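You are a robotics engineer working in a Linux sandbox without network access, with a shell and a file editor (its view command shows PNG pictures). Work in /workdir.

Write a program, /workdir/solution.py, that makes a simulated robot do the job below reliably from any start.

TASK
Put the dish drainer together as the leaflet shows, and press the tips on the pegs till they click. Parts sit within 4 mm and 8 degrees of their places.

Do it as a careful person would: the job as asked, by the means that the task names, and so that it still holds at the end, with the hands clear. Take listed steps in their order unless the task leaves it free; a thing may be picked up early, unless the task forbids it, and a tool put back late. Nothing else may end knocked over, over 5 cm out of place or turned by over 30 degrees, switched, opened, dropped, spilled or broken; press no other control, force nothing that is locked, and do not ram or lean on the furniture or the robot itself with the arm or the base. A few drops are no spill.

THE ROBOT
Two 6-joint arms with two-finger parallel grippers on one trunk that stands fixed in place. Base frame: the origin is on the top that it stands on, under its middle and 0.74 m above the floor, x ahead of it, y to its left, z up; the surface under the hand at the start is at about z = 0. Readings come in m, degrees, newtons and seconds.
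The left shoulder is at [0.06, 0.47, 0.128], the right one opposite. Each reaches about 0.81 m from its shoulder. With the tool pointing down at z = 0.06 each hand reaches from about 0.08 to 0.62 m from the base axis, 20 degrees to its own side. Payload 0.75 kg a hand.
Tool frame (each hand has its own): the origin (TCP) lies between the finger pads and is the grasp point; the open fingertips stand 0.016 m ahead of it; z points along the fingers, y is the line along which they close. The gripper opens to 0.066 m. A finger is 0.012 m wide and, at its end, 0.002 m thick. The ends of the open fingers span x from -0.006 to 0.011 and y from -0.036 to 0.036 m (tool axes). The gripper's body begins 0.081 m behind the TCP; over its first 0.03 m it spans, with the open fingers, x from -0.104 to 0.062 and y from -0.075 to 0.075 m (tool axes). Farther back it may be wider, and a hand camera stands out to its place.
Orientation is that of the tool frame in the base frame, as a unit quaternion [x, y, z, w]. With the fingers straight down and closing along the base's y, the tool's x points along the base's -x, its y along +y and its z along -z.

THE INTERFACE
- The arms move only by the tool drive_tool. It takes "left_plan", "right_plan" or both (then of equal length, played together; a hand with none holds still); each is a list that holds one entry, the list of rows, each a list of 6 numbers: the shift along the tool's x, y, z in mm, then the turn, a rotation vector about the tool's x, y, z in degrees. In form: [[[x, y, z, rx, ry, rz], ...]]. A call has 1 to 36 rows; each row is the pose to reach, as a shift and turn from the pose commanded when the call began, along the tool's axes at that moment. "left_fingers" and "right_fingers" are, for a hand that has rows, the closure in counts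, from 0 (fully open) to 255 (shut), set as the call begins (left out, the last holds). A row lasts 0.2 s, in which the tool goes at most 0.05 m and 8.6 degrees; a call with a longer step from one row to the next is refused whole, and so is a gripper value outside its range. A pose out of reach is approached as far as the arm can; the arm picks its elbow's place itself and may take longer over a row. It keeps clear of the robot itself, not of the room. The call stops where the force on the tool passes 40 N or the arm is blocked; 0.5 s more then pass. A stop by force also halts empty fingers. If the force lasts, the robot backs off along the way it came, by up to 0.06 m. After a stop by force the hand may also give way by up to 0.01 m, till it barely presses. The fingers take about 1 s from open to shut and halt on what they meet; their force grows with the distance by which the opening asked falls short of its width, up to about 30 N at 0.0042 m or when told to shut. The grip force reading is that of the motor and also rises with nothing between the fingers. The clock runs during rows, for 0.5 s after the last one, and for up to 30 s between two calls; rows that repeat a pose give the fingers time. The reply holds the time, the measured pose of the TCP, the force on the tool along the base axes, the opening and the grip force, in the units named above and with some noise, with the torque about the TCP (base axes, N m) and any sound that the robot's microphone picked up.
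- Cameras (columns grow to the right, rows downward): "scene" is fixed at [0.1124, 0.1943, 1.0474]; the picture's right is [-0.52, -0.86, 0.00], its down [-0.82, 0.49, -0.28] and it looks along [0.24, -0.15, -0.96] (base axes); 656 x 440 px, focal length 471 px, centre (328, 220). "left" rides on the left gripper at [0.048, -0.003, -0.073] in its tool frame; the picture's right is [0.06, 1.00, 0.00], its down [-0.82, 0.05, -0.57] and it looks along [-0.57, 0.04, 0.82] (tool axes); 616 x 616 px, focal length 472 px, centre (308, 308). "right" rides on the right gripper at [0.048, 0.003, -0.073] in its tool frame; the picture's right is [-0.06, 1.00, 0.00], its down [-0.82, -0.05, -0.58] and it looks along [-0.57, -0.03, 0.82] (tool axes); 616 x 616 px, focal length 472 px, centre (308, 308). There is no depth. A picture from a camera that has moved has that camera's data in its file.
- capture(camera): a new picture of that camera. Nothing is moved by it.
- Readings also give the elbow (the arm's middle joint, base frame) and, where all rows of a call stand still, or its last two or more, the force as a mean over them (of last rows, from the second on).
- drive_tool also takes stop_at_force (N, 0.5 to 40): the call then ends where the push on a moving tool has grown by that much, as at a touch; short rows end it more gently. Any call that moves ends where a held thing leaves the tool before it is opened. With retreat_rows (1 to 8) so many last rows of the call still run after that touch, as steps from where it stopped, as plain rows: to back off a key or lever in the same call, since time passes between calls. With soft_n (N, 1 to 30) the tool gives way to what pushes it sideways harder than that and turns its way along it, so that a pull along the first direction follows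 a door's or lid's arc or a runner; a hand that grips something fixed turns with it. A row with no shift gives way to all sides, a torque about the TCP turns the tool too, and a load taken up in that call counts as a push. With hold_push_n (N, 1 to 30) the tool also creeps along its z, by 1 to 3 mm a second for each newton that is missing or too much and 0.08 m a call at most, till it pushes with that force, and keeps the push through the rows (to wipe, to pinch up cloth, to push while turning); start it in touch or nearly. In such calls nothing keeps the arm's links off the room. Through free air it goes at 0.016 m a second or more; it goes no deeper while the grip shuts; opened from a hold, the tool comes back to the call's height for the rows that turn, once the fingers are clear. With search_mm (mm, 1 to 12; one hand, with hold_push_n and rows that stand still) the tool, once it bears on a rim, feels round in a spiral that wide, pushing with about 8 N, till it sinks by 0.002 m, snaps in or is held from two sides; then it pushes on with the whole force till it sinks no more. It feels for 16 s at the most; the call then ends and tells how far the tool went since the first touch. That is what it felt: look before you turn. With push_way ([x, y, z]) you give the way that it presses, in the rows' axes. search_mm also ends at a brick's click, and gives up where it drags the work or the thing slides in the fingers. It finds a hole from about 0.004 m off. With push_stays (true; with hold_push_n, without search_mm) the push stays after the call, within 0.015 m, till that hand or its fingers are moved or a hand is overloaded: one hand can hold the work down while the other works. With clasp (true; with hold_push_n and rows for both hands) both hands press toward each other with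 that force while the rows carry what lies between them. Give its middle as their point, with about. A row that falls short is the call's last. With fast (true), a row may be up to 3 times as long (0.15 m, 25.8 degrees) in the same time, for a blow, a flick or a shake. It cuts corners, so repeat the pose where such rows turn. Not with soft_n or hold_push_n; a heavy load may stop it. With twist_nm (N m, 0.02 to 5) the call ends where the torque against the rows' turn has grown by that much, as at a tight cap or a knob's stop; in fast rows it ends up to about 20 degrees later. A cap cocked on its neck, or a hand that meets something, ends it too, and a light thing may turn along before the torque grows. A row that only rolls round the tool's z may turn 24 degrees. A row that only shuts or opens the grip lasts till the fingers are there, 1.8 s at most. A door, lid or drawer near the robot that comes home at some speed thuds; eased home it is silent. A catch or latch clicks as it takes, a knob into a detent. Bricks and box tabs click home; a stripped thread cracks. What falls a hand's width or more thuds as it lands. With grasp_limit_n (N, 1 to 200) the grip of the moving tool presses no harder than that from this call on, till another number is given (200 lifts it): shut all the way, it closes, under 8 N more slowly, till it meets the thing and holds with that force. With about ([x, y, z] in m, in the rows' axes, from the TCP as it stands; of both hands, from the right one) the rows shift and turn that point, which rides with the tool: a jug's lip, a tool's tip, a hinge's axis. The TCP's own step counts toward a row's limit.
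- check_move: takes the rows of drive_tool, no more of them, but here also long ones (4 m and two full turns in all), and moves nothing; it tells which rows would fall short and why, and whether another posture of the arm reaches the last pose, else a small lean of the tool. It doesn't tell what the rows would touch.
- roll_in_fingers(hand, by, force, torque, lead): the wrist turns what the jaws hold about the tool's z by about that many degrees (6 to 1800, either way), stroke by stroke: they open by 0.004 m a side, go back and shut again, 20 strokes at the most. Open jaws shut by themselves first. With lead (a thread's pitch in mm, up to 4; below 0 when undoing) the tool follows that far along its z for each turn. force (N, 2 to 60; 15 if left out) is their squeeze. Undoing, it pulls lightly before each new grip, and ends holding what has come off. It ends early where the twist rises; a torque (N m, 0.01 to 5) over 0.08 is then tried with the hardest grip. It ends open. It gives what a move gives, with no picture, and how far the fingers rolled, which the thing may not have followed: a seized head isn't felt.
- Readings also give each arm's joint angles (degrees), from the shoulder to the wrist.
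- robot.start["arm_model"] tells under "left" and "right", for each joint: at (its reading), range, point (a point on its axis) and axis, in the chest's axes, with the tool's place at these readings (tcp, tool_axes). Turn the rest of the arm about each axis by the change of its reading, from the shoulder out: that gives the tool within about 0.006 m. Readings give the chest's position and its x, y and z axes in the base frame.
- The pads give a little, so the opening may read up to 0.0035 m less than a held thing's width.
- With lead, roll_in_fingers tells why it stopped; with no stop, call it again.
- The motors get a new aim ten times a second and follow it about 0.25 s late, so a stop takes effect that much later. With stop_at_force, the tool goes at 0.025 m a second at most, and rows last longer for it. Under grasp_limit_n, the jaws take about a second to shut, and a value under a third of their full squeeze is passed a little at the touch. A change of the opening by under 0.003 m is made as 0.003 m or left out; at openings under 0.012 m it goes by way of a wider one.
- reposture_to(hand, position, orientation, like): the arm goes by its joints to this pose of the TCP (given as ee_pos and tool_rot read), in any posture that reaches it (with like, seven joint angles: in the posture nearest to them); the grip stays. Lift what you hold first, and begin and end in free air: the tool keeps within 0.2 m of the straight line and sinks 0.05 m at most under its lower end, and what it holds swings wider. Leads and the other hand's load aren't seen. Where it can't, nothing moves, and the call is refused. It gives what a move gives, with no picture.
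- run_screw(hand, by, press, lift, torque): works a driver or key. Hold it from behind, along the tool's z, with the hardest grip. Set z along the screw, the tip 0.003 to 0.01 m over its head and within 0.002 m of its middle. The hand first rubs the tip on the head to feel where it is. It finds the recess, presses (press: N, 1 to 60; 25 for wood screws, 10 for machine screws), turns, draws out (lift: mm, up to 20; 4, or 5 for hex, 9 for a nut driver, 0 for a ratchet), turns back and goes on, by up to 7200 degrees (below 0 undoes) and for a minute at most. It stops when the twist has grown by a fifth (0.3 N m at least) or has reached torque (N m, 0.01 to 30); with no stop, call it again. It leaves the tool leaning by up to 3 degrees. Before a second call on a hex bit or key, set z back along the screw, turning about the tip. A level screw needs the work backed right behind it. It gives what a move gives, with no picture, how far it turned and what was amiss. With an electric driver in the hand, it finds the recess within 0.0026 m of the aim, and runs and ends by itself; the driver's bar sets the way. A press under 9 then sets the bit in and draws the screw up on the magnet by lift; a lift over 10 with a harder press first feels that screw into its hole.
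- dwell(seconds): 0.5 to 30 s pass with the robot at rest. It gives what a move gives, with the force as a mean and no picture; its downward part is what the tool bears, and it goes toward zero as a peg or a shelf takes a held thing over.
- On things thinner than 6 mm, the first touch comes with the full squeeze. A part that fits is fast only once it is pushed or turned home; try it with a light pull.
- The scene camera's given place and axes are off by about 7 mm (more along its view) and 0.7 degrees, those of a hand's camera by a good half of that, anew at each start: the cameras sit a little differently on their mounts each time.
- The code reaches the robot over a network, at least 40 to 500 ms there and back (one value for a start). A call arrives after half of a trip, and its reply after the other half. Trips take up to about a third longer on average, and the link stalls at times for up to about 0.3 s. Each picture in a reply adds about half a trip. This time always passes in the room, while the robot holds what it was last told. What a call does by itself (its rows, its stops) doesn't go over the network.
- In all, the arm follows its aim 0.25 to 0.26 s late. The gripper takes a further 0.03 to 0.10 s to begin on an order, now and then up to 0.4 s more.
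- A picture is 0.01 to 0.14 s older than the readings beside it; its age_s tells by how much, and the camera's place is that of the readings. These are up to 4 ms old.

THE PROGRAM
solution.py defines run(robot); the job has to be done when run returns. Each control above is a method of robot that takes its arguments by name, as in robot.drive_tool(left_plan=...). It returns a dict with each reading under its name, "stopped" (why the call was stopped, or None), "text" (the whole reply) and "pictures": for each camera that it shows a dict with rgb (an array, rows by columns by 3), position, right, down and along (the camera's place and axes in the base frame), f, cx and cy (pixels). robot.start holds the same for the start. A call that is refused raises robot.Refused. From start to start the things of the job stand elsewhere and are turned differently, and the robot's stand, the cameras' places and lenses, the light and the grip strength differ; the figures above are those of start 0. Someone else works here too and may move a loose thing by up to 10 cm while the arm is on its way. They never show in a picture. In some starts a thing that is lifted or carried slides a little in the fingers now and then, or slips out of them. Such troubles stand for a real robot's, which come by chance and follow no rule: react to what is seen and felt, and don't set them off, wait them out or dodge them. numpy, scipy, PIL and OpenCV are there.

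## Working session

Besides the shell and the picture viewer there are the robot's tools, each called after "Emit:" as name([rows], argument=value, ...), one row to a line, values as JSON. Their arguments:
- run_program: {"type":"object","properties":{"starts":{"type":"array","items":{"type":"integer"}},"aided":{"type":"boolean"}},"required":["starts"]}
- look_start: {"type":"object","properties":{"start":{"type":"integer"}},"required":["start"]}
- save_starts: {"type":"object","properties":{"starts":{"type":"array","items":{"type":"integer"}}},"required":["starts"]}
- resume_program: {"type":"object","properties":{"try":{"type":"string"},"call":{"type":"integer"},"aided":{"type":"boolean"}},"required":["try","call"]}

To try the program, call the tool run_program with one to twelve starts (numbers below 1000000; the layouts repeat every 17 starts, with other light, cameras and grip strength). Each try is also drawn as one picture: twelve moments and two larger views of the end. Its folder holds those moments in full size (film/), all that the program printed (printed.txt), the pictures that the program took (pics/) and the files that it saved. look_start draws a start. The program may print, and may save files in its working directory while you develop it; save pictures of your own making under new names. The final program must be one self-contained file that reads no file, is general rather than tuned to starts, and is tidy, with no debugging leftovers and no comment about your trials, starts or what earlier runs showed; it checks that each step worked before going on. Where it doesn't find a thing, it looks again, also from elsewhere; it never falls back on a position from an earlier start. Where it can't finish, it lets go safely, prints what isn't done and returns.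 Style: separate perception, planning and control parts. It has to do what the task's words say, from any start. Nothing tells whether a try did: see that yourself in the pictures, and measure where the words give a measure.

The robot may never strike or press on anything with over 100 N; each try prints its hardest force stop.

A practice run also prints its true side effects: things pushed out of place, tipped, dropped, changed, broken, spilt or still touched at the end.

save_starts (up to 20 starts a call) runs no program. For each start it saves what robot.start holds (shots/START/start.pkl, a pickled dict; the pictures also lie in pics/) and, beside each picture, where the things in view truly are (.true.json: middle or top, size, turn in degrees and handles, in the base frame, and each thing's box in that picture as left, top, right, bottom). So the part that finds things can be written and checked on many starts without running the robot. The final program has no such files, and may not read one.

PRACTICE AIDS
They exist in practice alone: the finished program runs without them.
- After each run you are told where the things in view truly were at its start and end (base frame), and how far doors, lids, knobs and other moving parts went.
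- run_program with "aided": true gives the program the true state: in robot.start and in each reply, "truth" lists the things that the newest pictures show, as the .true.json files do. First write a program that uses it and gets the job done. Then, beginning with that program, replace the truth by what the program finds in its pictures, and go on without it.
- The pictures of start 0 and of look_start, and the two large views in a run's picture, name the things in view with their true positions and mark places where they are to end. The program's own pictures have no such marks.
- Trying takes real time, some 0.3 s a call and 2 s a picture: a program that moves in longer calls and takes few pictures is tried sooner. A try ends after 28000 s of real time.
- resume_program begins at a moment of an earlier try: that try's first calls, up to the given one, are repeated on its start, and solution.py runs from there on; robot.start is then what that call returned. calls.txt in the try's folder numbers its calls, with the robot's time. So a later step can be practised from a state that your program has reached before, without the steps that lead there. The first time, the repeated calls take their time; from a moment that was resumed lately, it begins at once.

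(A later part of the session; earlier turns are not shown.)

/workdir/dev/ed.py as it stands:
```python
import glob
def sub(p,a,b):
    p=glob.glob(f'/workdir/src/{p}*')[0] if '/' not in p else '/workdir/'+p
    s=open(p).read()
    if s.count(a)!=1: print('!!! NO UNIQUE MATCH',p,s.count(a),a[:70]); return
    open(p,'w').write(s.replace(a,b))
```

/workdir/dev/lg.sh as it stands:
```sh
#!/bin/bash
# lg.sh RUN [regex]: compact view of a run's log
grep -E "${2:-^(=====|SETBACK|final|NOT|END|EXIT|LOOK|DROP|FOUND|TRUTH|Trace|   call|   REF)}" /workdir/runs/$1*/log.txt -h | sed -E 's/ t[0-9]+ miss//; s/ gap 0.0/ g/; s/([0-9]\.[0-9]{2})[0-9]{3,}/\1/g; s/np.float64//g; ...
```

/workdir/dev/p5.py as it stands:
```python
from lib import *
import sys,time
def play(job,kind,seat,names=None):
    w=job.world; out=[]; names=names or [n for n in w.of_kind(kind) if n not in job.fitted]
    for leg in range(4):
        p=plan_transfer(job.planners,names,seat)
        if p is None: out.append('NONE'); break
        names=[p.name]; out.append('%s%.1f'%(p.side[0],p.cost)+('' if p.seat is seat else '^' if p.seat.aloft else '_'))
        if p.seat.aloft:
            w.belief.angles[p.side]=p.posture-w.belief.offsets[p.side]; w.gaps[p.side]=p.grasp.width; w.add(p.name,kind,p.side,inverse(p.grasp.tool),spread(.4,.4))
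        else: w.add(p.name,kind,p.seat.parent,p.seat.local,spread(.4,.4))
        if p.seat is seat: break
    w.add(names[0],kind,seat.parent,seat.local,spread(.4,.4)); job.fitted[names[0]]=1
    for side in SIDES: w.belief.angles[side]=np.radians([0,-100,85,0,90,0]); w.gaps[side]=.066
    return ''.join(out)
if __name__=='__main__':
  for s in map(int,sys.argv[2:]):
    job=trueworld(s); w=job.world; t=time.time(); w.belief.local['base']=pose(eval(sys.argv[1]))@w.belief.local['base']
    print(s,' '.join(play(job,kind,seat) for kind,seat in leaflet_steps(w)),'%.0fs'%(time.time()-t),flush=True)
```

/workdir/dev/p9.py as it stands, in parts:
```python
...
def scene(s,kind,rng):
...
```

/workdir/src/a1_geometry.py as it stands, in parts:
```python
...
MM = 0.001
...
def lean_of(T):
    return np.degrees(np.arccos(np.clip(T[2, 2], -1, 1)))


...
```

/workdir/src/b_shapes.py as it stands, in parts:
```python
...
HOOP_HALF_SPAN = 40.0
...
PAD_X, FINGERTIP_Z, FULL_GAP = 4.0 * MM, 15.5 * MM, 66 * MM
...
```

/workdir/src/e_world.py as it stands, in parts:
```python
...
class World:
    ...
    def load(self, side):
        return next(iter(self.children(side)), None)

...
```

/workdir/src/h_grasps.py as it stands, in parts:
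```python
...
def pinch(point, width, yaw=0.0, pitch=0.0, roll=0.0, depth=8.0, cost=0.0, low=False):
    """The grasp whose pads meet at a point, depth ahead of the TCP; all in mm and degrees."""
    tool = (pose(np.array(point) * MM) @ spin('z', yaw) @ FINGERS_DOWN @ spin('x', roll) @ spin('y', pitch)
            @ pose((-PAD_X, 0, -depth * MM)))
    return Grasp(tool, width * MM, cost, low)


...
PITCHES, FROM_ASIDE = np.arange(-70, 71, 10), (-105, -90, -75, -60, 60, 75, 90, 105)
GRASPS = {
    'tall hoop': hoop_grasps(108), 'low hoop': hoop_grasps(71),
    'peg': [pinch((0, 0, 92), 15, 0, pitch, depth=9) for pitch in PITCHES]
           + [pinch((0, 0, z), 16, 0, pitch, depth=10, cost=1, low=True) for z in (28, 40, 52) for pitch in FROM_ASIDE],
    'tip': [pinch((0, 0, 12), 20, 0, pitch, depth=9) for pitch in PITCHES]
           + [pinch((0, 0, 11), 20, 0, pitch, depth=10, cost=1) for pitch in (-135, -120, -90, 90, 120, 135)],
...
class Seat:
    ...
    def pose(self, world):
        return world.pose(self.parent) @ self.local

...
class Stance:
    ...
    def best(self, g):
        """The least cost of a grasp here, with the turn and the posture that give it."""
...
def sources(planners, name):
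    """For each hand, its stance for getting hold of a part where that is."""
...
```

Emit:
run_program(starts=[1702,1704,1708,1711], aided=true)

```text
start 1702: the program ran to its end; ended at 917 s after 523 calls; force stops 0; side effects: none; picture: runs/037_start1702/film.png
truly, at the start (base frame, m): drainer base middle [0.249, 0.063, 0.017], turned 11.0 degrees; tall plate hoop middle [0.327, 0.381, 0.072], turned -96.0 degrees; tall plate hoop middle [0.319, 0.302, 0.072], turned -96.0 degrees; low plate hoop middle [0.332, 0.421, 0.054], turned -96.0 degrees; low plate hoop middle [0.323, 0.341, 0.054], turned -96.0 degrees; glass peg middle [0.457, -0.128, 0.077], turned -90.0 degrees; glass peg middle [0.457, -0.173, 0.077], turned -90.0 degrees; glass peg middle [0.456, -0.218, 0.077], turned -90.0 degrees; cutlery cup middle [0.335, -0.384, 0.045], turned -79.0 degrees; cup divider middle [0.456, -0.267, 0.074], turned -90.0 degrees; peg tip middle [0.291, -0.264, 0.011], turned 83.0 degrees; peg tip middle [0.304, -0.137, 0.011], turned -143.0 degrees; peg tip middle [0.317, -0.225, 0.011], turned 72.0 degrees; drainer leaflet middle [0.635, 0.102, 0.133], turned -97.0 degrees; peg holder middle [0.456, -0.203, 0.021], turned -90.0 degrees; hoop holder middle [0.325, 0.361, 0.021], turned -96.0 degrees
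truly, at the end (base frame, m): drainer base middle [0.249, 0.063, 0.017], turned 11.0 degrees; tall plate hoop middle [0.127, 0.038, 0.068], turned -169.0 degrees; tall plate hoop middle [0.161, 0.045, 0.068], turned -169.0 degrees; low plate hoop middle [0.224, 0.058, 0.05], turned -169.0 degrees; low plate hoop middle [0.191, 0.051, 0.05], turned -169.0 degrees; glass peg middle [0.368, 0.031, 0.073], turned -77.0 degrees; glass peg middle [0.289, 0.02, 0.073], turned -64.0 degrees; glass peg middle [0.269, 0.118, 0.073], turned -50.0 degrees; cutlery cup middle [0.345, 0.121, 0.059], turned -169.0 degrees; cup divider middle [0.345, 0.12, 0.074], turned -169.0 degrees; peg tip middle [0.269, 0.118, 0.133], turned 64.0 degrees; peg tip middle [0.289, 0.02, 0.133], turned -132.0 degrees; peg tip middle [0.368, 0.031, 0.133], turned -66.0 degrees; hoop holder middle [0.324, 0.362, 0.021], turned -96.0 degrees; carbon cartridge middle [0.4, -0.745, 0.056], turned -90.0 degrees; peg holder middle [0.455, -0.204, 0.021], turned -90.0 degrees
Setback: the base isn't where it was.
Setback: the hoop 2 isn't where it was.
Setback: the divider isn't where it was.
Setback: the base isn't where it was.

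start 1704: the program ran to its end; ended at 1151 s after 623 calls; force stops 0; side effects: none; picture: runs/037_start1704/film.png
truly, at the start (base frame, m): drainer base middle [0.263, -0.002, 0.017], turned 91.0 degrees; tall plate hoop middle [0.269, 0.294, 0.072], turned -108.0 degrees; tall plate hoop middle [0.245, 0.218, 0.072], turned -108.0 degrees; low plate hoop middle [0.281, 0.332, 0.054], turned -108.0 degrees; low plate hoop middle [0.257, 0.256, 0.054], turned -108.0 degrees; glass peg middle [0.374, -0.238, 0.077], turned -99.0 degrees; glass peg middle [0.367, -0.283, 0.077], turned -99.0 degrees; glass peg middle [0.36, -0.327, 0.077], turned -99.0 degrees; cutlery cup middle [0.477, -0.245, 0.045], turned 38.0 degrees; cup divider middle [0.352, -0.376, 0.074], turned -99.0 degrees; peg tip middle [0.198, -0.354, 0.011], turned -60.0 degrees; peg tip middle [0.447, -0.108, 0.011], turned -84.0 degrees; peg tip middle [0.401, -0.137, 0.011], turned 165.0 degrees; peg holder middle [0.362, -0.312, 0.021], turned -99.0 degrees; hoop holder middle [0.263, 0.275, 0.021], turned -108.0 degrees; drainer leaflet middle [0.595, 0.097, 0.133], turned -84.0 degrees
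truly, at the end (base frame, m): drainer base middle [0.263, -0.002, 0.017], turned 91.0 degrees; tall plate hoop middle [0.265, -0.13, 0.068], turned 91.0 degrees; tall plate hoop middle [0.265, -0.094, 0.068], turned -89.0 degrees; low plate hoop middle [0.263, -0.028, 0.05], turned -89.0 degrees; low plate hoop middle [0.264, -0.059, 0.05], turned -89.0 degrees; glass peg middle [0.212, 0.026, 0.073], turned -72.0 degrees; glass peg middle [0.312, 0.03, 0.073], turned -98.0 degrees; glass peg middle [0.315, 0.109, 0.073], turned -57.0 degrees; cutlery cup middle [0.222, 0.103, 0.059], turned 92.0 degrees; cup divider middle [0.221, 0.103, 0.074], turned -88.0 degrees; peg tip middle [0.315, 0.109, 0.133], turned 166.0 degrees; peg tip middle [0.212, 0.026, 0.133], turned -143.0 degrees; peg tip middle [0.312, 0.03, 0.133], turned 179.0 degrees; peg holder middle [0.36, -0.312, 0.021], turned -100.0 degrees; hoop holder middle [0.261, 0.276, 0.021], turned -108.0 degrees
Setback: the base isn't where it was.
Setback: the hoop 2 isn't where it was.
Setback: the peg 2 isn't where it was.
Setback: the base isn't where it was.

start 1708: the program ran to its end; ended at 1037 s after 556 calls; force stops 0; side effects: dr tip0 is still touched; picture: runs/037_start1708/film.png
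truly, at the start (base frame, m): drainer base middle [0.336, 0.055, 0.017], turned -96.0 degrees; tall plate hoop middle [0.38, 0.359, 0.072], turned -74.0 degrees; tall plate hoop middle [0.403, 0.282, 0.072], turned -74.0 degrees; low plate hoop middle [0.369, 0.397, 0.054], turned -74.0 degrees; low plate hoop middle [0.391, 0.321, 0.054], turned -74.0 degrees; glass peg middle [0.485, -0.218, 0.077], turned -116.0 degrees; glass peg middle [0.465, -0.258, 0.077], turned -116.0 degrees; glass peg middle [0.446, -0.299, 0.077], turned -116.0 degrees; cutlery cup middle [0.146, -0.07, 0.045], turned 178.0 degrees; cup divider middle [0.424, -0.343, 0.074], turned -116.0 degrees; peg tip middle [0.244, -0.201, 0.011], turned -29.0 degrees; peg tip middle [0.185, -0.368, 0.011], turned -107.0 degrees; drainer leaflet middle [0.61, 0.101, 0.133], turned -87.0 degrees; peg holder middle [0.452, -0.285, 0.021], turned -116.0 degrees; hoop holder middle [0.386, 0.34, 0.021], turned -74.0 degrees
truly, at the end (base frame, m): drainer base middle [0.351, 0.104, 0.017], turned -95.0 degrees; tall plate hoop middle [0.361, 0.232, 0.068], turned -95.0 degrees; tall plate hoop middle [0.359, 0.199, 0.068], turned -95.0 degrees; low plate hoop middle [0.356, 0.165, 0.05], turned -95.0 degrees; low plate hoop middle [0.354, 0.13, 0.05], turned -94.0 degrees; glass peg middle [0.286, -0.004, 0.073], turned -83.0 degrees; glass peg middle [0.399, 0.07, 0.073], turned -64.0 degrees; glass peg middle [0.299, 0.078, 0.073], turned -71.0 degrees; cutlery cup middle [0.382, -0.004, 0.059], turned -95.0 degrees; cup divider middle [0.382, -0.003, 0.074], turned 85.0 degrees; peg tip middle [0.29, -0.376, 0.507], turned -176.0 degrees; peg tip middle [0.399, 0.07, 0.133], turned 1.0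 degrees; peg tip middle [0.284, -0.008, 0.133], turned 171.0 degrees
Setback: the hoop 3 isn't where it was.
Setback: the hoop 2 has been shifted.
Setback: the peg 3 isn't where it was.
Setback: the tip 2 isn't where it was.
Setback: the tip 2 can't be seated as it lies in the fingers.
Setback: no hand can bring the tip to its place.
Setback: no hand can bring the tip to its place.
Setback: no hand can bring the tip to its place.
Setback: no hand can bring the tip to its place.
Setback: no hand can bring the tip to its place.
Setback: no hand can bring the tip to its place.
Setback: no hand can bring the tip to its place.
Setback: no hand can bring the tip to its place.
Given up: no hand can bring the tip to its place
Setback: there is no place to set the tip 2 down.
Setback: there is no place to set the tip 2 down.
Setback: there is no place to set the tip 2 down.
Given up: there is no place to set the tip 2 down
Not fitted: ['tip 2']

start 1711: the program ran to its end; ended at 983 s after 517 calls; force stops 0; side effects: none; picture: runs/037_start1711/film.png
truly, at the start (base frame, m): drainer base middle [0.253, 0.029, 0.017], turned -13.0 degrees; tall plate hoop middle [0.461, 0.297, 0.072], turned -100.0 degrees; tall plate hoop middle [0.447, 0.218, 0.072], turned -100.0 degrees; low plate hoop middle [0.468, 0.336, 0.054], turned -100.0 degrees; glass peg middle [0.449, -0.185, 0.077], turned -83.0 degrees; glass peg middle [0.455, -0.229, 0.077], turned -83.0 degrees; glass peg middle [0.46, -0.274, 0.077], turned -83.0 degrees; cutlery cup middle [0.196, -0.167, 0.045], turned 129.0 degrees; cup divider middle [0.466, -0.323, 0.074], turned -83.0 degrees; peg tip middle [0.356, -0.366, 0.011], turned 65.0 degrees; peg tip middle [0.486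, 0.061, 0.011], turned -48.0 degrees; peg tip middle [0.47, -0.042, 0.011], turned -168.0 degrees; peg holder middle [0.459, -0.259, 0.021], turned -83.0 degrees; hoop holder middle [0.458, 0.277, 0.021], turned -100.0 degrees; drainer leaflet middle [0.664, 0.105, 0.133], turned -89.0 degrees
truly, at the end (base frame, m): drainer base middle [0.253, 0.029, 0.017], turned -13.0 degrees; tall plate hoop middle [0.131, 0.058, 0.068], turned 167.0 degrees; tall plate hoop middle [0.164, 0.051, 0.068], turned 167.0 degrees; low plate hoop middle [0.228, 0.035, 0.05], turned 167.0 degrees; low plate hoop middle [0.196, 0.043, 0.05], turned 167.0 degrees; glass peg middle [0.271, -0.026, 0.073], turned -73.0 degrees; glass peg middle [0.347, -0.05, 0.073], turned -106.0 degrees; glass peg middle [0.294, 0.071, 0.073], turned -89.0 degrees; cutlery cup middle [0.364, 0.042, 0.059], turned 167.0 degrees; cup divider middle [0.364, 0.043, 0.074], turned 167.0 degrees; peg tip middle [0.271, -0.026, 0.133], turned 112.0 degrees; peg tip middle [0.294, 0.07, 0.133], turned -76.0 degrees; peg tip middle [0.347, -0.05, 0.133], turned -151.0 degrees; hoop holder middle [0.457, 0.278, 0.021], turned -100.0 degrees; carbon cartridge middle [0.4, -0.745, 0.056], turned -90.0 degrees; peg holder middle [0.457, -0.26, 0.021], turned -83.0 degrees
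Setback: the hoop 2 isn't where it was.
Setback: the base isn't where it was.
Setback: the base isn't where it was.
Setback: the peg 2 isn't where it was.
```

```bash
cd /workdir; dev/lg.sh 037_start1708 | tail -42 | cut -c1-150; n=$(grep -n "===== tip 2" runs/037_start1708/log.txt | head -1 | cut -d: -f1); sed -n "$n,\$p" runs/037_start1708/log.txt | sed -E 's/ t[0-9]+ miss//; s/ gap 0.0/ g/; s/([0-9]\.[0-9]{2})[0-9]{3,}/\1/g; s/np.float64//g; s/  +/ /g; s/\[ /[/g; s/ \]/]/g' | cut -c1-150 | head -50
```

```text
===== hoop 2 left to base pitch 0 cost 0.0
SETBACK 169 the hoop 2 has been shifted
FOUND [('base', array([352., 100., 18.]), 0)]
===== hoop 2 left to base pitch 12 cost 0.1
final hoop 2 [0.41, 0.32] 0.5 mm 1.4 deg
===== cup left to base pitch 20 cost 0.3
final cup [0.64, 0.72] 0.7 mm 0.2 deg
===== divider right to cup pitch 20 cost 0.6
final divider [0.69, 0.81] 0.5 mm 0.6 deg
DROP shift peg holder call 281 [72. 17. 0.] 2
===== peg 3 right to base pitch 20 cost 0.3
SETBACK 285 the peg 3 isn't where it was
FOUND [('peg holder', array([453., -287., 21.]), 0)]
===== peg 3 right to base pitch 20 cost 0.3
final peg 3 [0.60, 0.68] 0.8 mm 0.1 deg
===== peg 2 right to base pitch 30 cost 0.6
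final peg 2 [0.77, 0.76] 0.8 mm 1.0 deg
===== peg 1 right to base pitch 0 cost 0.0
final peg 1 [0.62, 0.68] 0.3 mm 0.7 deg
===== tip 1 right to peg 1 pitch 0 cost 2.8
 call 399 drive_tool None ['heard: snap']
===== tip 3 right to peg 2 pitch 30 cost 4.1
 call 432 drive_tool None ['heard: snap']
DROP shift base call 442 [-14. -51. 0.] 7
===== tip 2 right to peg 3 pitch 10 cost 3.0
SETBACK 488 the tip 2 isn't where it was
===== tip 2 right to peg 3 pitch 2 cost 2.2
SETBACK 508 the tip 2 can't be seated as it lies in the fingers
SETBACK 511 no hand can bring the tip to its place
SETBACK 521 no hand can bring the tip to its place
SETBACK 523 no hand can bring the tip to its place
SETBACK 536 no hand can bring the tip to its place
SETBACK 542 no hand can bring the tip to its place
SETBACK 548 no hand can bring the tip to its place
SETBACK 552 no hand can bring the tip to its place
SETBACK 554 no hand can bring the tip to its place
NOT FINISHED no hand can bring the tip to its place
SETBACK 554 there is no place to set the tip 2 down
SETBACK 555 there is no place to set the tip 2 down
SETBACK 556 there is no place to set the tip 2 down
NOT FINISHED there is no place to set the tip 2 down
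END real 958 sim 1037 calls 556 pics 186
===== tip 2 right to peg 3 pitch 10 cost 3.0
 pic 143 right tip score 0.75 seen 398 share 1.00 strain 0.1 [-0.26 -0.06 -0.2] [-0.01 0.02 -0.]
 at c448 [0.66 -1.14 -0.28] [-0.1 0.1 0.1] F [-0.1, 0.6, 3.9] g381
 closed c449 [0.36 -1.15 -1.08] [-0.1 0.2 0.1] F [-1.9, 0.4, 4.9] g168
 pic 144 left base score 0.26 seen 2548 share 0.35 strain 108.4 [2.7 9.66 0.86] [0.19 -0.11 -6.2]
 pic 144 left base score 0.26 seen 2721 share 0.38 strain 11.0 [-0.52 10.2 0.65] [0.07 -0.03 -6.67]
 pic 144 left peg score 0.35 seen 338 share 0.90 strain 11.4 [-5.14 0.34 0.56] [0.25 -0.04 0.55]
 pic 144 left peg score 0.38 seen 338 share 0.91 strain 11.1 [-4.81 0.58 0.53] [0.7 -1.34 0.49]
 pic 144 left tip score 0.35 seen 121 share 0.73 strain 1.5 [1.44 -0.49 -1.15] [1.31 -0.2 0.]
 pic 144 left tip score 0.37 seen 111 share 0.67 strain 0.5 [0.62 -0.59 -2.03] [2.95 0.23 0.01]
 pic 145 right base score 0.04 seen 2760 share 0.25 strain 8.7 [0.6 1.78 0.87] [0.09 0.09 -1.63]
 pic 145 right base score 0.31 seen 2783 share 0.25 strain 20.1 [11.08 9.32 0.31] [0.03 0.09 -7.43]
 pic 145 right peg score 0.07 seen 633 share 0.87 strain 0.4 [-0. -0.01 0.04] [-0.05 0.33 0.]
 pic 145 right peg score 0.12 seen 589 share 0.83 strain 5.7 [0.51 -0.25 -0.03] [-1.25 -4.21 0.01]
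 pic 145 right tip score 0.72 seen 253 share 0.54 strain 2.7 [-1.18 0.18 -0.14] [-1.18 0.77 0.01]
 pic 146 left base score 0.25 seen 3298 share 0.47 strain 5.8 [0.27 1.08 -0.79] [-0.01 0. 0.11]
 pic 146 left base score 0.20 seen 3511 share 0.48 strain 25.6 [-18.2 -1.93 2.58] [0.41 -0.08 0.29]
 pic 146 left peg score 0.07 seen 232 share 0.73 strain 0.2 [-0.01 -0. 0.05] [0.1 0.1 0.01]
 pic 146 left peg score 0.15 seen 232 share 0.73 strain 0.6 [0. 0.17 0.03] [1.37 0.05 0.]
 pic 146 left tip score 0.59 seen 77 share 0.48 strain 0.6 [-0.26 -0.04 0.3] [-0.01 0.01 0.]
 pic 147 right base score 0.32 seen 2623 share 0.23 strain 8.8 [0.12 -0.24 0.18] [0.01 0.03 -0.04]
 pic 147 right base score 0.33 seen 2783 share 0.24 strain 8.2 [-8.11 -0.16 -0.16] [0.18 -0.11 -0.]
 pic 147 right peg score 0.08 seen 636 share 0.88 strain 1.2 [-0.02 -0.01 0.04] [-0.13 0.51 -0.]
 pic 147 right peg score 0.11 seen 603 share 0.87 strain 5.1 [0.55 -0.14 -0.03] [-1.22 -3.95 0.]
 pic 147 right tip score 0.72 seen 253 share 0.54 strain 0.2 [0.03 0.04 0.02] [-0.06 0.01 -0.]
 rel sd [1.15 0.81 0.37] {'base': [0.0, 0.31, 0.24, 0.31], 'peg 3': [0.34, 0.0, 0.0, 0.0], 'tip 2': [0.34, 0.72, 0.58, 0.71]}
 pic 148 left base score 0.27 seen 3251 share 0.46 strain 3.2 [-0.08 0.82 -0.87] [-0.07 0.04 0.22]
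 pic 148 left base score 0.27 seen 3252 share 0.46 strain 2.3 [-0.06 0.86 -1.01] [-0.08 0.03 0.23]
 pic 148 left peg score 0.10 seen 248 share 0.76 strain 0.6 [0.02 0.08 0.04] [0.51 -0.05 0.]
 pic 148 left peg score 0.14 seen 252 share 0.78 strain 1.5 [0.2 0.21 0.01] [2.13 -0.1 0.01]
 pic 148 left tip score 0.60 seen 59 share 0.40 strain 0.5 [-0.21 -0.67 0.48] [-0.22 0.35 0.01]
 pic 149 right base score 0.28 seen 2889 share 0.26 strain 3.3 [0.68 -0.79 0.05] [-0.04 -0.01 0.04]
 pic 149 right base score 0.33 seen 2997 share 0.28 strain 2.0 [-6.53 -0.74 0.29] [-0.01 0.08 0.04]
 pic 149 right peg score 0.09 seen 523 share 0.65 strain 3.1 [0.02 0.05 -0.06] [-0.89 0.54 -0.01]
 pic 149 right peg score 0.13 seen 709 share 0.97 strain 4.9 [0.38 0.14 -0.06] [-1.43 -3.58 -0.01]
 pic 149 right tip score 0.59 seen 253 share 0.54 strain 0.1 [0.27 0.09 0.08] [0.24 -0.21 0.]
 pic 150 left base score 0.36 seen 4332 share 0.58 strain 6.6 [-0.37 0.9 1.04] [0.02 -0.05 0.1]
 pic 150 left base score 0.37 seen 4357 share 0.58 strain 4.1 [-0.6 0.92 1.] [-0.01 -0.04 0.12]
 pic 150 left peg score 0.35 seen 328 share 0.89 strain 1.3 [0.02 0.08 -0.01] [0.11 0.02 -0.]
 pic 150 left peg score 0.44 seen 288 share 0.76 strain 7.8 [0.82 0.19 0.03] [-0.36 -5.1 -0.]
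 pic 150 left tip score 0.36 seen 142 share 0.92 strain 0.4 [0.11 -0.15 -0.15] [0. 0.01 0.02]
 pic 150 left tip score 0.43 seen 137 share 0.88 strain 1.0 [0.79 0.17 -7.29] [2.36 -0.36 -0.03]
 pic 151 right base score 0.26 seen 3017 share 0.27 strain 1.4 [0.23 -0.27 0.1] [-0.01 0. -0.]
 pic 151 right base score 0.33 seen 2958 share 0.27 strain 1.6 [-6.77 -0.25 0.08] [0.03 0.02 0.01]
 pic 151 right peg score 0.15 seen 377 share 0.49 strain 8.0 [-0.22 -0.03 0.48] [0.22 1.47 0.]
 pic 151 right peg score 0.16 seen 379 share 0.50 strain 0.9 [-0.26 -0.05 0.05] [0.24 1.69 -0.]
 pic 151 right tip score 0.58 seen 253 share 0.54 strain 0.6 [-0.27 0.08 -0.08] [0.03 0.05 0.]
 rel sd [1.17 0.48 0.49] {'base': [0.26, 0.28, 0.36, 0.33], 'peg 3': [0.0, 0.0, 0.35, 0.0], 'tip 2': [None, 0.59, 0.36, 0.58]}
 over c472 [1.27 0.22 4.92] [0.3 -0.4 -0.1] F [4.3, 7.0, 11.9] g188
 tap c473 [-0.21 1.14 2.1] [0.6 -0.2 -0.] F [4.2, 7.3, 13.7] g188
```

```bash
cd /workdir; dev/lg.sh 037_start1708 | head -16 | cut -c1-150; cd dev; python - <<'EOF'
import pickle,numpy as np
META,SEEN=pickle.load(open('/workdir/runs/037_start1708/seen.pkl','rb'))
last=None
for m in META:
    for t in m[6] or ():
        if t['name']=='drainer base':
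            c=np.round(t['centre'],3)
            if last is None or np.abs(c-last).max()>.0015: print(m[0],'call',m[5],c,t.get('yaw')); last=c
EOF
```

```text
FOUND []
FOUND []
DROP shift hoop holder call 70 [7. 94. 0.] 0
===== hoop 3 left to base pitch 0 cost 0.0
SETBACK 73 the hoop 3 isn't where it was
FOUND [('hoop holder', array([386., 336., 21.]), 0)]
===== hoop 3 left to base pitch 0 cost 0.0
final hoop 3 [0.69, 0.49] 0.1 mm 0.2 deg
===== hoop 1 left to base pitch 0 cost 0.0
final hoop 1 [0.67, 0.43] 0.1 mm 0.1 deg
===== hoop 4 left to base pitch 12 cost 0.2
final hoop 4 [0.66, 0.56] 0.2 mm 0.8 deg
DROP shift base call 166 [-46. 21. 0.] 9
===== hoop 2 left to base pitch 0 cost 0.0
SETBACK 169 the hoop 2 has been shifted
FOUND [('base', array([352., 100., 18.]), 0)]
1 call 5 [0.336 0.055 0.017] -96.0
63 call 169 [0.351 0.104 0.017] -95.0
```

```bash
cd /workdir; n=$(grep -n "DROP shift base call 166" runs/037_start1708/log.txt | head -1 | cut -d: -f1); sed -n "$n,$((n+14))p" runs/037_start1708/log.txt | sed -E 's/ t[0-9]+ miss//; s/ gap 0.0/ g/; s/([0-9]\.[0-9]{2})[0-9]{3,}/\1/g; s/np.float64//g; s/  +/ /g; s/\[ /[/g; s/ \]/]/g' | cut -c1-150;  cd dev; python - <<'EOF'
import pickle,numpy as np
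np.set_printoptions(precision=2,suppress=True)
META,SEEN=pickle.load(open('/workdir/runs/037_start1708/seen.pkl','rb'))
last={}
for m in META:
    for t in m[6] or ():
        if t['name'] in('hoop holder','peg holder'):
            c=np.round(t['centre'],3)
            if t['name'] not in last or np.abs(c-last[t['name']]).max()>.0025: print(m[0],t['name'],'call',m[5],c,t.get('yaw')); last[t['name']]=c
M,C=pickle.load(open('/workdir/runs/037_start1708/moves.pkl','rb'))
for c in C:
    if 163<c[0]<172: print(c[0],c[1],c[2],np.degrees(c[4]-c[5]),c[6])
EOF
grep -il "someone\|moved" /workdir/runs/03*/*.txt | head
```

```text
DROP shift base call 166 [-46. 21. 0.] 9
===== hoop 2 left to base pitch 0 cost 0.0
 pic 63 left hoop holder score 0.07 seen 2219 share 0.52 strain 9.9 [0.55 -8.09 0.51] [-0.08 0.03 -1.44]
 pic 63 left hoop holder score 0.49 seen 2454 share 0.61 strain 8.7 [16. -9.44 -0.39] [-0. -0.05 -0.94]
 pic 63 left low hoop score 0.37 seen 533 share 0.71 strain 2.8 [-0.13 -0.06 -0.03] [-0.03 1.91 -0.06]
 pic 63 left low hoop score 0.39 seen 514 share 0.70 strain 1.2 [-0.4 -0.07 -0.1] [-0.21 2.18 -0.02]
SETBACK 169 the hoop 2 has been shifted
 pic 64 scene base score 0.10 seen 2185 share 0.81 strain 68.4 [-20.73 6.78 0.42] [0.13 0.44 1.32]
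 pic 64 scene leaflet score 0.47 seen 3380 share 0.98 strain 2.9 [2.76 2.07 1.61] [-0.08 -0.18 -0.14]
 pic 64 scene hoop holder score 0.65 seen 498 share 0.51 strain 0.6 [-0.4 -2.1 -0.11] [-0.04 0.01 0.08]
 pic 64 scene peg holder score 0.70 seen 490 share 0.65 strain 2.4 [1.93 3.52 1.27] [0.11 -0.07 -0.11]
 pic 64 scene cup score 0.56 seen 172 share 0.43 strain 0.1 [-0.46 -0.08 -0.03] [0.02 0.01 -0.07]
 pic 64 scene tip score 0.62 seen 52 share 1.00 strain 0.8 [0.38 -1.93 0.89] [-0.08 0.02 0.02]
 pic 64 scene tip score 0.56 seen 55 share 1.00 strain 0.6 [0.83 -1.09 0.25] [-0.03 -0.01 0.01]
 pic 64 scene tip score 0.53 seen 35 share 0.74 strain 0.1 [-0.36 -0.96 0.46] [-0.04 -0. -0.02]
1 hoop holder call 5 [0.39 0.34 0.02] -74.0
1 peg holder call 5 [ 0.45 -0.28  0.02] -116.0
63 hoop holder call 169 [0.39 0.36 0.02] -74.0
167 left 320.2 [-0.34 -0.66 -0.55  0.07 -0.1   0.1 ] [-7.1, 12.0, -3.8]
168 left 323.0 [ 0.51 -1.86  0.58 -0.21 -0.54  0.37] [9.1, -4.6, 0.6]
170 left 326.1 [ 0.49 -1.79  0.47 -0.21 -0.5   0.35] [7.4, -4.4, 0.1]
```

```bash
cd /workdir; n=$(grep -n "tap c473" runs/037_start1708/log.txt | head -1 | cut -d: -f1); sed -n "$n,\$p" runs/037_start1708/log.txt | grep -v "scene\|base score\|peg score" | sed -E 's/ t[0-9]+ miss//; s/ gap 0.0/ g/; s/([0-9]\.[0-9]{2})[0-9]{3,}/\1/g; s/np.float64//g; s/  +/ /g; s/\[ /[/g; s/ \]/]/g' | cut -c1-150 | head -48; cd dev; python - <<'EOF'
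import pickle,numpy as np
from lib import *
META,SEEN=pickle.load(open('/workdir/runs/037_start1708/seen.pkl','rb'))
for m in META[-32::4]:
    print(m[0],m[2],(m[7]['tip 2'][1][:3,3]*1000).round(),round(lean_of(m[7]['tip 2'][1])),(m[7]['base'][1][:3,3]*1000).round(),[t['centre'] for t in m[6] if t['name']=='peg tip' and t['centre'][2]>.137])
EOF
```

```text
 tap c473 [-0.21 1.14 2.1] [0.6 -0.2 -0.] F [4.2, 7.3, 13.7] g188
 press 4 c474 [-1.26 -2.34 11.91] [-0.4 0. -0.1] F [-2.5, -6.8, 7.0] g185
 press 8 c475 [-1.45 -0.94 8.59] [-0.7 0.5 -0.1] F [-0.3, 0.2, 10.3] g188
 eased c476 [-2.91 -3.16 0.7] [-2.1 1.4 -0.] F [-2.3, -6.4, -3.7] g185
 pic 152 left tip score 0.14 seen 151 share 0.93 strain 0.2 [-0.09 0.3 -0.07] [-0.09 0.05 -0.01]
 pic 152 left tip score 0.33 seen 158 share 0.98 strain 4.3 [0.78 0.87 12.6] [1.39 -8.18 -0.05]
 pic 153 right tip score 0.21 seen 221 share 0.49 strain 7.0 [-6.62 -0.62 -4.07] [-0.12 -0.44 0.01]
 pic 153 right tip score 0.22 seen 304 share 0.64 strain 9.3 [-2.61 -1.54 -13.02] [-0.55 16.42 0.07]
 pic 154 left tip score 0.08 seen 146 share 0.77 strain 0.1 [-0.13 0.1 -0.17] [0.71 -0.26 -0.]
 pic 154 left tip score 0.21 seen 152 share 0.81 strain 1.6 [-0. 0.75 -8.87] [4.18 -0.44 0.03]
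 pic 155 right tip score 0.19 seen 225 share 0.50 strain 7.5 [-6.72 -0.46 -4.22] [1.28 -0.79 0.01]
 pic 155 right tip score 0.15 seen 284 share 0.60 strain 1.9 [-3.46 3.07 -4.09] [2.95 0.39 0.02]
 rel sd [3.52 0.94 1.69] {'base': [0.40, 0.30, 0.26, 0.29], 'peg 3': [0.49, 0.0, 0.0, 0.0], 'tip 2': [0.33, 0.0, 0.0, 0.0]}
 seen c481 [0.19 5.06 14.87] [5.9 -1.2 -0.1] F [-2.3, -6.4, -3.7] g185
 pic 156 left tip score 0.12 seen 142 share 0.77 strain 0.6 [-0.66 -0.38 0.45] [-0.6 -0.47 0.]
 pic 156 left tip score 0.19 seen 137 share 0.74 strain 1.0 [0.26 -0.54 -7.16] [2.68 -1.4 0.01]
 pic 157 right tip score 0.20 seen 208 share 0.48 strain 5.8 [-7.71 -0.8 -3.8] [-1.57 1.59 -0.06]
 pic 157 right tip score 0.18 seen 292 share 0.65 strain 4.7 [-1.34 2.95 -8.09] [11.1 -6.06 0.07]
 pic 158 left tip score 0.18 seen 175 share 0.96 strain 8.5 [-2.79 -1.96 -3.29] [3.25 2.45 0.1]
 pic 158 left tip score 0.26 seen 189 share 1.00 strain 1.9 [1.47 -1.8 -4.24] [3.32 -6.33 -0.05]
 pic 159 right tip score 0.18 seen 221 share 0.49 strain 5.9 [-6.74 -0.85 -4.2] [-2.32 -0.24 0.01]
 pic 159 right tip score 0.21 seen 317 share 0.64 strain 4.5 [-0.91 -0.63 -13.65] [0.33 9.08 -0.02]
 rel sd [3.72 1.41 1.96] {'base': [0.27, 0.31, 0.27, 0.31], 'peg 3': [0.0, 0.0, 0.39, 0.0], 'tip 2': [0.0, 0.0, 0.0, 0.0]}
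SETBACK 488 the tip 2 isn't where it was
 pic 161 right tip score 0.22 seen 278 share 0.59 strain 5.5 [0.2 -1.39 -15.24] [-5.43 8.32 0.01]
 pic 161 right tip score 0.15 seen 296 share 0.64 strain 3.4 [-0.45 3.35 -10.83] [13.12 -1.73 0.08]
 check tip 2 [None, 0.0]
 check base [0.34]
===== tip 2 right to peg 3 pitch 2 cost 2.2
 pic 164 left tip score 0.30 seen 171 share 1.00 strain 11.0 [6.46 8.43 -16.68] [3.96 0.67 -0.02]
 pic 164 left tip score 0.31 seen 165 share 1.00 strain 7.4 [5.16 9.9 -17.68] [6.48 0.39 -0.11]
 pic 165 right tip score 0.11 seen 351 share 0.73 strain 6.8 [5.49 -2.85 5.38] [5.01 5.47 0.04]
 pic 165 right tip score 0.15 seen 357 share 0.77 strain 5.0 [-5.19 -7.18 0.27] [-4.45 7.06 -0.01]
 pic 166 left tip score 0.45 seen 51 share 0.32 strain 25.0 [-16.82 6.02 -9.97] [-0.4 3.95 0.07]
 pic 167 right tip score 0.10 seen 351 share 0.73 strain 7.0 [5.54 -2.84 5.31] [5.22 5.62 -0.03]
 pic 167 right tip score 0.20 seen 339 share 0.73 strain 7.9 [-6.08 -8.34 0.42] [-3.49 13.44 -0.28]
 rel sd [3.62 1.99 2.48] {'base': [None, None, 0.36, None], 'peg 3': [0.37, 0.0, 0.35, 0.0], 'tip 2': [0.30, 0.0, None, 0.0]}
SETBACK 508 the tip 2 can't be seated as it lies in the fingers
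SETBACK 511 no hand can bring the tip to its place
 pic 170 right tip score 0.22 seen 291 share 0.62 strain 7.9 [-5.73 -8.61 1.32] [-3.13 8.66 -0.12]
 pic 170 right tip score 0.24 seen 312 share 0.66 strain 4.3 [-6.25 -8.64 0.8] [-4.67 13.56 -0.2]
 check tip 2 [None, 0.0]
SETBACK 521 no hand can bring the tip to its place
 check tip 2 []
SETBACK 523 no hand can bring the tip to its place
 pic 173 left tip score 0.23 seen 105 share 0.82 strain 1.8 [-3.79 0. 14.41] [0.7 4.25 -0.1]
 pic 173 left tip score 0.24 seen 98 share 0.78 strain 0.7 [0.93 -1.7 12.17] [1.24 3.12 0.01]
 check tip 2 [0.0]
155 right [295.  15. 139.] 6 [348.  36.   2.] [[0.294, 0.017, 0.138]]
159 right [294.  10. 135.] 1 [348.  35.   2.] []
163 left [ 268. -469.  419.] 33 [348.  35.   2.] [[0.267, -0.468, 0.42]]
167 right [286.  12. 136.] 4 [346.  27.   1.] [[0.296, 0.012, 0.152]]
171 scene [ 295. -455.  399.] 21 [346.  27.   1.] [[0.286, -0.465, 0.416]]
175 left [ 294. -455.  402.] 22 [346.  27.   1.] [[0.285, -0.465, 0.419]]
179 right [ 325. -192.  322.] 44 [350.  41.   1.] [[0.322, -0.209, 0.33]]
183 scene [ 323. -275.  415.] 54 [350.  41.   1.] [[0.315, -0.292, 0.42]]
```

```bash
cd /workdir/dev; cat lib.py | head -30; cat > p10.py <<'EOF'
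# p10.py n kind...: is there any grasp for parts lying at random
from p9 import *
for kind in sys.argv[2:]:
    t=time.time(); out=[]
    for i in range(int(sys.argv[1])):
        rng=np.random.default_rng(i); job,name,seat,on=scene(i%17,kind,rng)
        n=0
        for s in sources(job.planners,name):
            n+=sum(np.isfinite(s.best(g)[0]) for g in range(len(s.grasps)) if np.isfinite(s.bound[g].min()))
        out.append((i,on,n,round(lean_of(job.world.pose(name)))))
    print(kind,'%.0fs'%(time.time()-t),'none:',' '.join('%d%s/%d'%(i,'tbs'[on],l) for i,on,n,l in out if n==0),' few:',' '.join('%d%s/%d:%d'%(i,'tbs'[on],l,n) for i,on,n,l in out if 0<n<3),flush=True)
EOF
(python p10.py 34 "low hoop" cup divider > /tmp/a.txt &  python p10.py 34 peg tip > /tmp/b.txt; wait); cat /tmp/a.txt /tmp/b.txt
```

```text
import glob,os
os.environ.setdefault('OMP_NUM_THREADS','1')
from u import *
for _f in sorted(glob.glob('/workdir/src/*.py')): exec(compile(open(_f).read(),_f,'exec'))
def overlay(shot,items,k=1,gam=.7,covers=()):
    im=cv2.resize((255*(shot.rgb/255.)**gam).astype('u1'),None,fx=k,fy=k,interpolation=cv2.INTER_CUBIC)
    for j,(shape,M) in enumerate(items):
        e=Edges(shot,shape,M,[it for i,it in enumerate(items) if i!=j]+list(covers),1200)
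        for u,v in (shot.project(apply(M,e.points))+.5)*k-.5: cv2.circle(im,(int(round(u)),int(round(v))),0 if k<2 else 1,[(255,0,0),(0,160,255),(255,0,255),(255,255,0)][j%4],-1)
    return im
def readT(r,s): return pose(r[s+'_ee_pos'],Rot.from_quat(r[s+'_tool_rot']).as_matrix())
KIND = {'drainer base': 'base', 'tall plate hoop': 'tall hoop', 'low plate hoop': 'low hoop', 'glass peg': 'peg', 'cutlery cup': 'cup', 'cup divider': 'divider', 'peg tip': 'tip', 'peg holder': 'peg holder', 'hoop holder': 'hoop holder', 'drainer leaflet': 'leaflet'}
def truth(s):
    out=[]
    for cam in ('scene','left','right'):
        for t in json.load(open(f'/workdir/shots/{s}/pics/000_{cam}.true.json'))['things']:
            if not any(o['name']==t['name'] and o['centre']==t['centre'] for o in out): out.append(t)
    return out
class Fake:
    def __init__(s,n): s.start=pickle.load(open(f'/workdir/shots/{n}/start.pkl','rb'))
def trueworld(s):
    job=Job(Dummy(Fake(s).start)); world=job.world; n=0
    things=truth(s)
    if s==12: things=things+[dict(name='hoop holder',centre=[.286,.331],yaw=-77),dict(name='peg holder',centre=[.434,-.251],yaw=-92)]
    for t in things:
        k = KIND.get(t['name']); T = upright(*t['centre'][:2], t['yaw'])
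        if k in ('base', 'hoop holder', 'peg holder', 'cup', 'leaflet'): world.add(k, k, None, T, flat_spread(1, .5))
        if k == 'tip': n += 1; world.add('tip %d' % n, k, None, T, flat_spread(1, 0))
    world.lost.clear(); world.kinds.update({'hoop 1':'low hoop','hoop 3':'low hoop'})
    for side in SIDES: world.belief.angles[side]=np.radians([0,-100,85,0,90,0])
low hoop 19s none: 1s/90 3s/90 22s/92  few: 17t/89:1 18s/90:2
cup 9s none:   few: 0t/180:1 15t/178:1
divider 14s none: 0t/90 17t/90 33t/89  few: 20t/90:2
peg 44s none: 1b/91 4t/91 7t/91 23b/90 25b/92 30b/90 33t/91  few: 32s/91:2
tip 20s none: 1b/90 12b/90 16b/88 19b/89 21b/179 28b/90 30t/179 31t/1  few: 10t/89:1 23b/179:1
```

```bash
cd /workdir; sed -n '/^FINGER = /,/^$/p;/^def finger_balls/,/^$/p;/^class Body/,/^BODIES/p' src/b_shapes.py | head -90; sed -n '/^BODIES/,$p' src/b_shapes.py | head -50
```

```text
class Body:
    def __init__(self, *prisms):
        self.prisms = prisms
        corners = np.vstack([prism.corners for prism in prisms])
        self.low, self.high = corners.min(0), corners.max(0)

    def gaps(self, balls, far=0.06):
        """The gap of each ball, given in the body's frame, up to far."""
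        gaps = np.full(balls.shape[:-1], far)
        near = (np.maximum(self.low - balls[..., :3], balls[..., :3] - self.high) < balls[..., 3:] + far).all(-1)
        if near.any():
            close = balls[near]
            gaps[near] = np.minimum(np.min([p.distance(close[:, :3]) for p in self.prisms], 0) - close[:, 3], far)
        return gaps

    def balls(self, least=0.003):
        return np.vstack([prism.balls(least) for prism in self.prisms])


def moved(T, balls):
    """Balls carried by one pose or by each of many."""
    centres = balls[..., :3] @ np.swapaxes(T[..., :3, :3], -1, -2) + T[..., None, :3, 3]
    return np.concatenate([centres, np.broadcast_to(balls[..., 3:], centres.shape[:-1] + (1,))], -1)


def block(length, width, low, high, centre=(0, 0), radius=0.0):
    x, y = centre
    return Prism((x - length / 2, y - width / 2, low), (x + length / 2, y + width / 2, high), radius)


def post(radius, low, high, centre=(0, 0)):
    return block(2 * radius, 2 * radius, low, high, centre, radius)


def fence(length, width, wall, low, high, centre=(0, 0)):
    x, y = centre
    return [block(wall, width, low, high, (x + s * (length - wall) / 2, y)) for s in (1, -1)] + \
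           [block(length, wall, low, high, (x, y + s * (width - wall) / 2)) for s in (1, -1)]


def hoop_body(height):
    return Body(block(6, 62, height - 6, height), *[post(3, 0, height - 12, (0, s * HOOP_HALF_SPAN)) for s in (1, -1)],
                *[block(6, 9, height - 13, height - 4, (0, s * 35)) for s in (1, -1)])


BODIES = {
FINGER = np.array([[15.5, -1, 9.3, 0, 1.6], [-38, -16, 22, 4, 21], [-44, -18, 29, 4.5, 27], [-74, -21, 24, 7, 29]])
PAD_X, FINGERTIP_Z, FULL_GAP = 4.0 * MM, 15.5 * MM, 66 * MM

def finger_balls(gap):
    levels = np.array([15.5, 11, 6, 0, -7, -15, -24, -34, -44, -54, -64])
    sections = np.array([np.interp(-levels, -FINGER[:, 0], column) for column in FINGER.T]).T
    rings = np.vstack([finger_rings(gap, side, sections) for side in (1, -1)])
    points = np.concatenate([rings, (rings + rings[:, ::-1])[:, :2] / 2], 1).reshape(-1, 3) * MM
    return np.c_[points, 0.5 * MM + 0.02 * (FINGERTIP_Z - points[:, 2])]
BODIES = {
    'leaflet': Body(Prism((-215, -5, -20), (215, 302, 5), frame=LEAFLET_FACE), block(420, 130, 0, 110, (0, 35))),
    'base': Body(block(310, 200, 0, FLOOR_Z, radius=20), *fence(310, 200, 5, 0, 22),
                 *fence(61, 89, 4, FLOOR_Z, FRAME_Z, CUP_FRAME), *[post(9.6, 0, SOCKET_Z, at) for at in PEG_SOCKETS],
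                 *[post(7.7, 0, SOCKET_Z, (x, s * HOOP_HALF_SPAN)) for x in HOOP_SOCKETS for s in (1, -1)]),
    'hoop holder': Body(block(170, 120, 0, HOLDER_Z), *[post(8.3, 0, HOLDER_SOCKET_Z, (x, s * HOOP_HALF_SPAN))
                                                        for x in HOLDER_HOOPS for s in (1, -1)]),
    'peg holder': Body(block(190, 80, 0, HOLDER_Z), block(52, 17, 0, HOLDER_SOCKET_Z, (HOLDER_DIVIDER, 0)),
                       *[post(10.3, 0, HOLDER_SOCKET_Z, (x, 0)) for x in HOLDER_PEGS]),
    'tall hoop': hoop_body(108), 'low hoop': hoop_body(71),
    'peg': Body(post(8, 0, 118)), 'tip': Body(post(10, 0, 22)), 'divider': Body(block(44.5, 4, 0, 112)),
    'cup': Body(*fence(52, 80, 3, 0, 89), block(52, 80, 0, 3)),
}

# The robot: upper arm and forearm in their links' frames, the hand without its fingers in the tool's.
UPPER_ARM = Body(Prism((-300, -42, -32), (30, 42, 72)))
FOREARM = Body(Prism((-320, -38, -32), (20, 38, 32)))
PALM = Body(Prism((-21, -76, -99), (21, 76, -74)), Prism((-38, -36, -180), (24, 36, -98)),
            Prism((38, -9, -96), (58, 9, -76)), Prism((-107, -30, -135), (-58, 30, -96)))
SHOULDER_STAND = Body(post(62, -128, 25), block(260, 200, -128, -106, (-40, 0), 40))
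TRUNK = Body(post(55, 0, 90), Prism((-30, -45, 0), (30, 45, 750), 30, pose((0, 0, 0.06)) @ spin('y', -17)))

# Room that the arms keep out of: for good, and until it is known what stands there.
BEYOND_TABLE = Body(Prism((-1000, -1300, 0), (1000, -690, 220)), Prism((-1000, 600, 0), (1000, 1300, 1200)),
                    Prism((715, -1300, 0), (1300, 1300, 1200)))
UNSEEN_PARTS = Body(Prism((90, -620, 0), (800, 620, 135)))
UNSEEN_LEAFLET = Body(Prism((470, -300, 0), (800, 370, 270)))

# A finger as sections along the tool's z: z, x from, x to, y from and y to, counted from its tip's face.
FINGER = np.array([[15.5, -1, 9.3, 0, 1.6], [-38, -16, 22, 4, 21], [-44, -18, 29, 4.5, 27], [-74, -21, 24, 7, 29]])
PAD_X, FINGERTIP_Z, FULL_GAP = 4.0 * MM, 15.5 * MM, 66 * MM


def finger_rings(gap, side, sections=FINGER):
    return np.array([[(x, side * (gap / 2 / MM + y), z) for x, y in ((x0, y0), (x0, y1), (x1, y1), (x1, y0))[::side]]
                     for z, x0, x1, y0, y1 in sections])


def finger_balls(gap):
    levels = np.array([15.5, 11, 6, 0, -7, -15, -24, -34, -44, -54, -64])
    sections = np.array([np.interp(-levels, -FINGER[:, 0], column) for column in FINGER.T]).T
    rings = np.vstack([finger_rings(gap, side, sections) for side in (1, -1)])
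    points = np.concatenate([rings, (rings + rings[:, ::-1])[:, :2] / 2], 1).reshape(-1, 3) * MM
    return np.c_[points, 0.5 * MM + 0.02 * (FINGERTIP_Z - points[:, 2])]
```

```bash
cd /workdir/dev; PYTHONPATH=. python - <<'EOF'
from ed import sub
sub('h_', '''    """A tool pose in a part's frame, and the part's width between the pads. low: the part's top stays free."""

    def __init__(self, tool, width, cost=0.0, low=False):
        self.tool, self.width, self.cost, self.low = tool, width, cost, low
        self.wide, self.ajar = min(FULL_GAP, width + 18 * MM), width + 8 * MM
''','''    """A tool pose in a part's frame, and the part's width between the pads. low: the part's top stays free."""

    def __init__(self, tool, width, cost=0.0, low=False):
        self.tool, self.width, self.cost, self.low = tool, width, cost, low
        self.wide, self.ajar = min(FULL_GAP, width + (10 if cost >= LAST_RESORT else 18) * MM), width + 8 * MM
''')
sub('h_', '''STOPOVER_AREA =''','''LAST_RESORT = 4.0  # the cost of a grasp for a part that has fallen into a tight spot
STOPOVER_AREA =''')
sub('h_', '''SYMMETRIES = {''','''for kind, height in (('tall hoop', 108), ('low hoop', 71)):
    GRASPS[kind] += [pinch((0, HOOP_HALF_SPAN, z), 6, yaw, pitch, depth=13, cost=LAST_RESORT, low=z < height - 25)
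                     for z in range(5, height - 18, 15) for yaw in (0, 180) for pitch in FROM_ASIDE]
    GRASPS[kind] += [pinch((0, y, height - 3), 6, 90, 0, roll, 13, LAST_RESORT) for y in (-16, 0, 16) for roll in (-90, 90)]
GRASPS['peg'] += [pinch((0, 0, z), 16, 0, pitch, depth=10, cost=LAST_RESORT, low=z < 70)
                  for z in range(8, 105, 16) for pitch in range(-135, 136, 15) if abs(pitch) > 30]
GRASPS['tip'] += [pinch((0, 0, 11), 20, 0, pitch, depth=10, cost=LAST_RESORT) for pitch in range(-180, 180, 15)]
GRASPS['tip'] += [pinch((0, 0, 11), 22, 0, 0, roll, 10, LAST_RESORT) for roll in (-90, 90)]
GRASPS['divider'] += [pinch((0, 0, z), 44.5, 90, pitch, depth=14, cost=LAST_RESORT, low=z < 70)
                      for z in range(8, 105, 16) for pitch in range(-135, 136, 15) if abs(pitch) > 30]
SYMMETRIES = {''')
EOF
(python p10.py 34 "low hoop" divider > /tmp/a.txt &  python p10.py 34 peg tip > /tmp/b.txt; wait); cat /tmp/a.txt /tmp/b.txt
```

```text
low hoop 27s none:   few: 3s/90:2 22s/92:1
divider 25s none: 0t/90  few: 17t/90:1 33t/89:1
peg 146s none:   few: 23b/90:1 25b/92:2
tip 45s none: 1b/90 12b/90 16b/88 28b/90 30t/179 31t/1  few: 19b/89:2 23b/179:2
```

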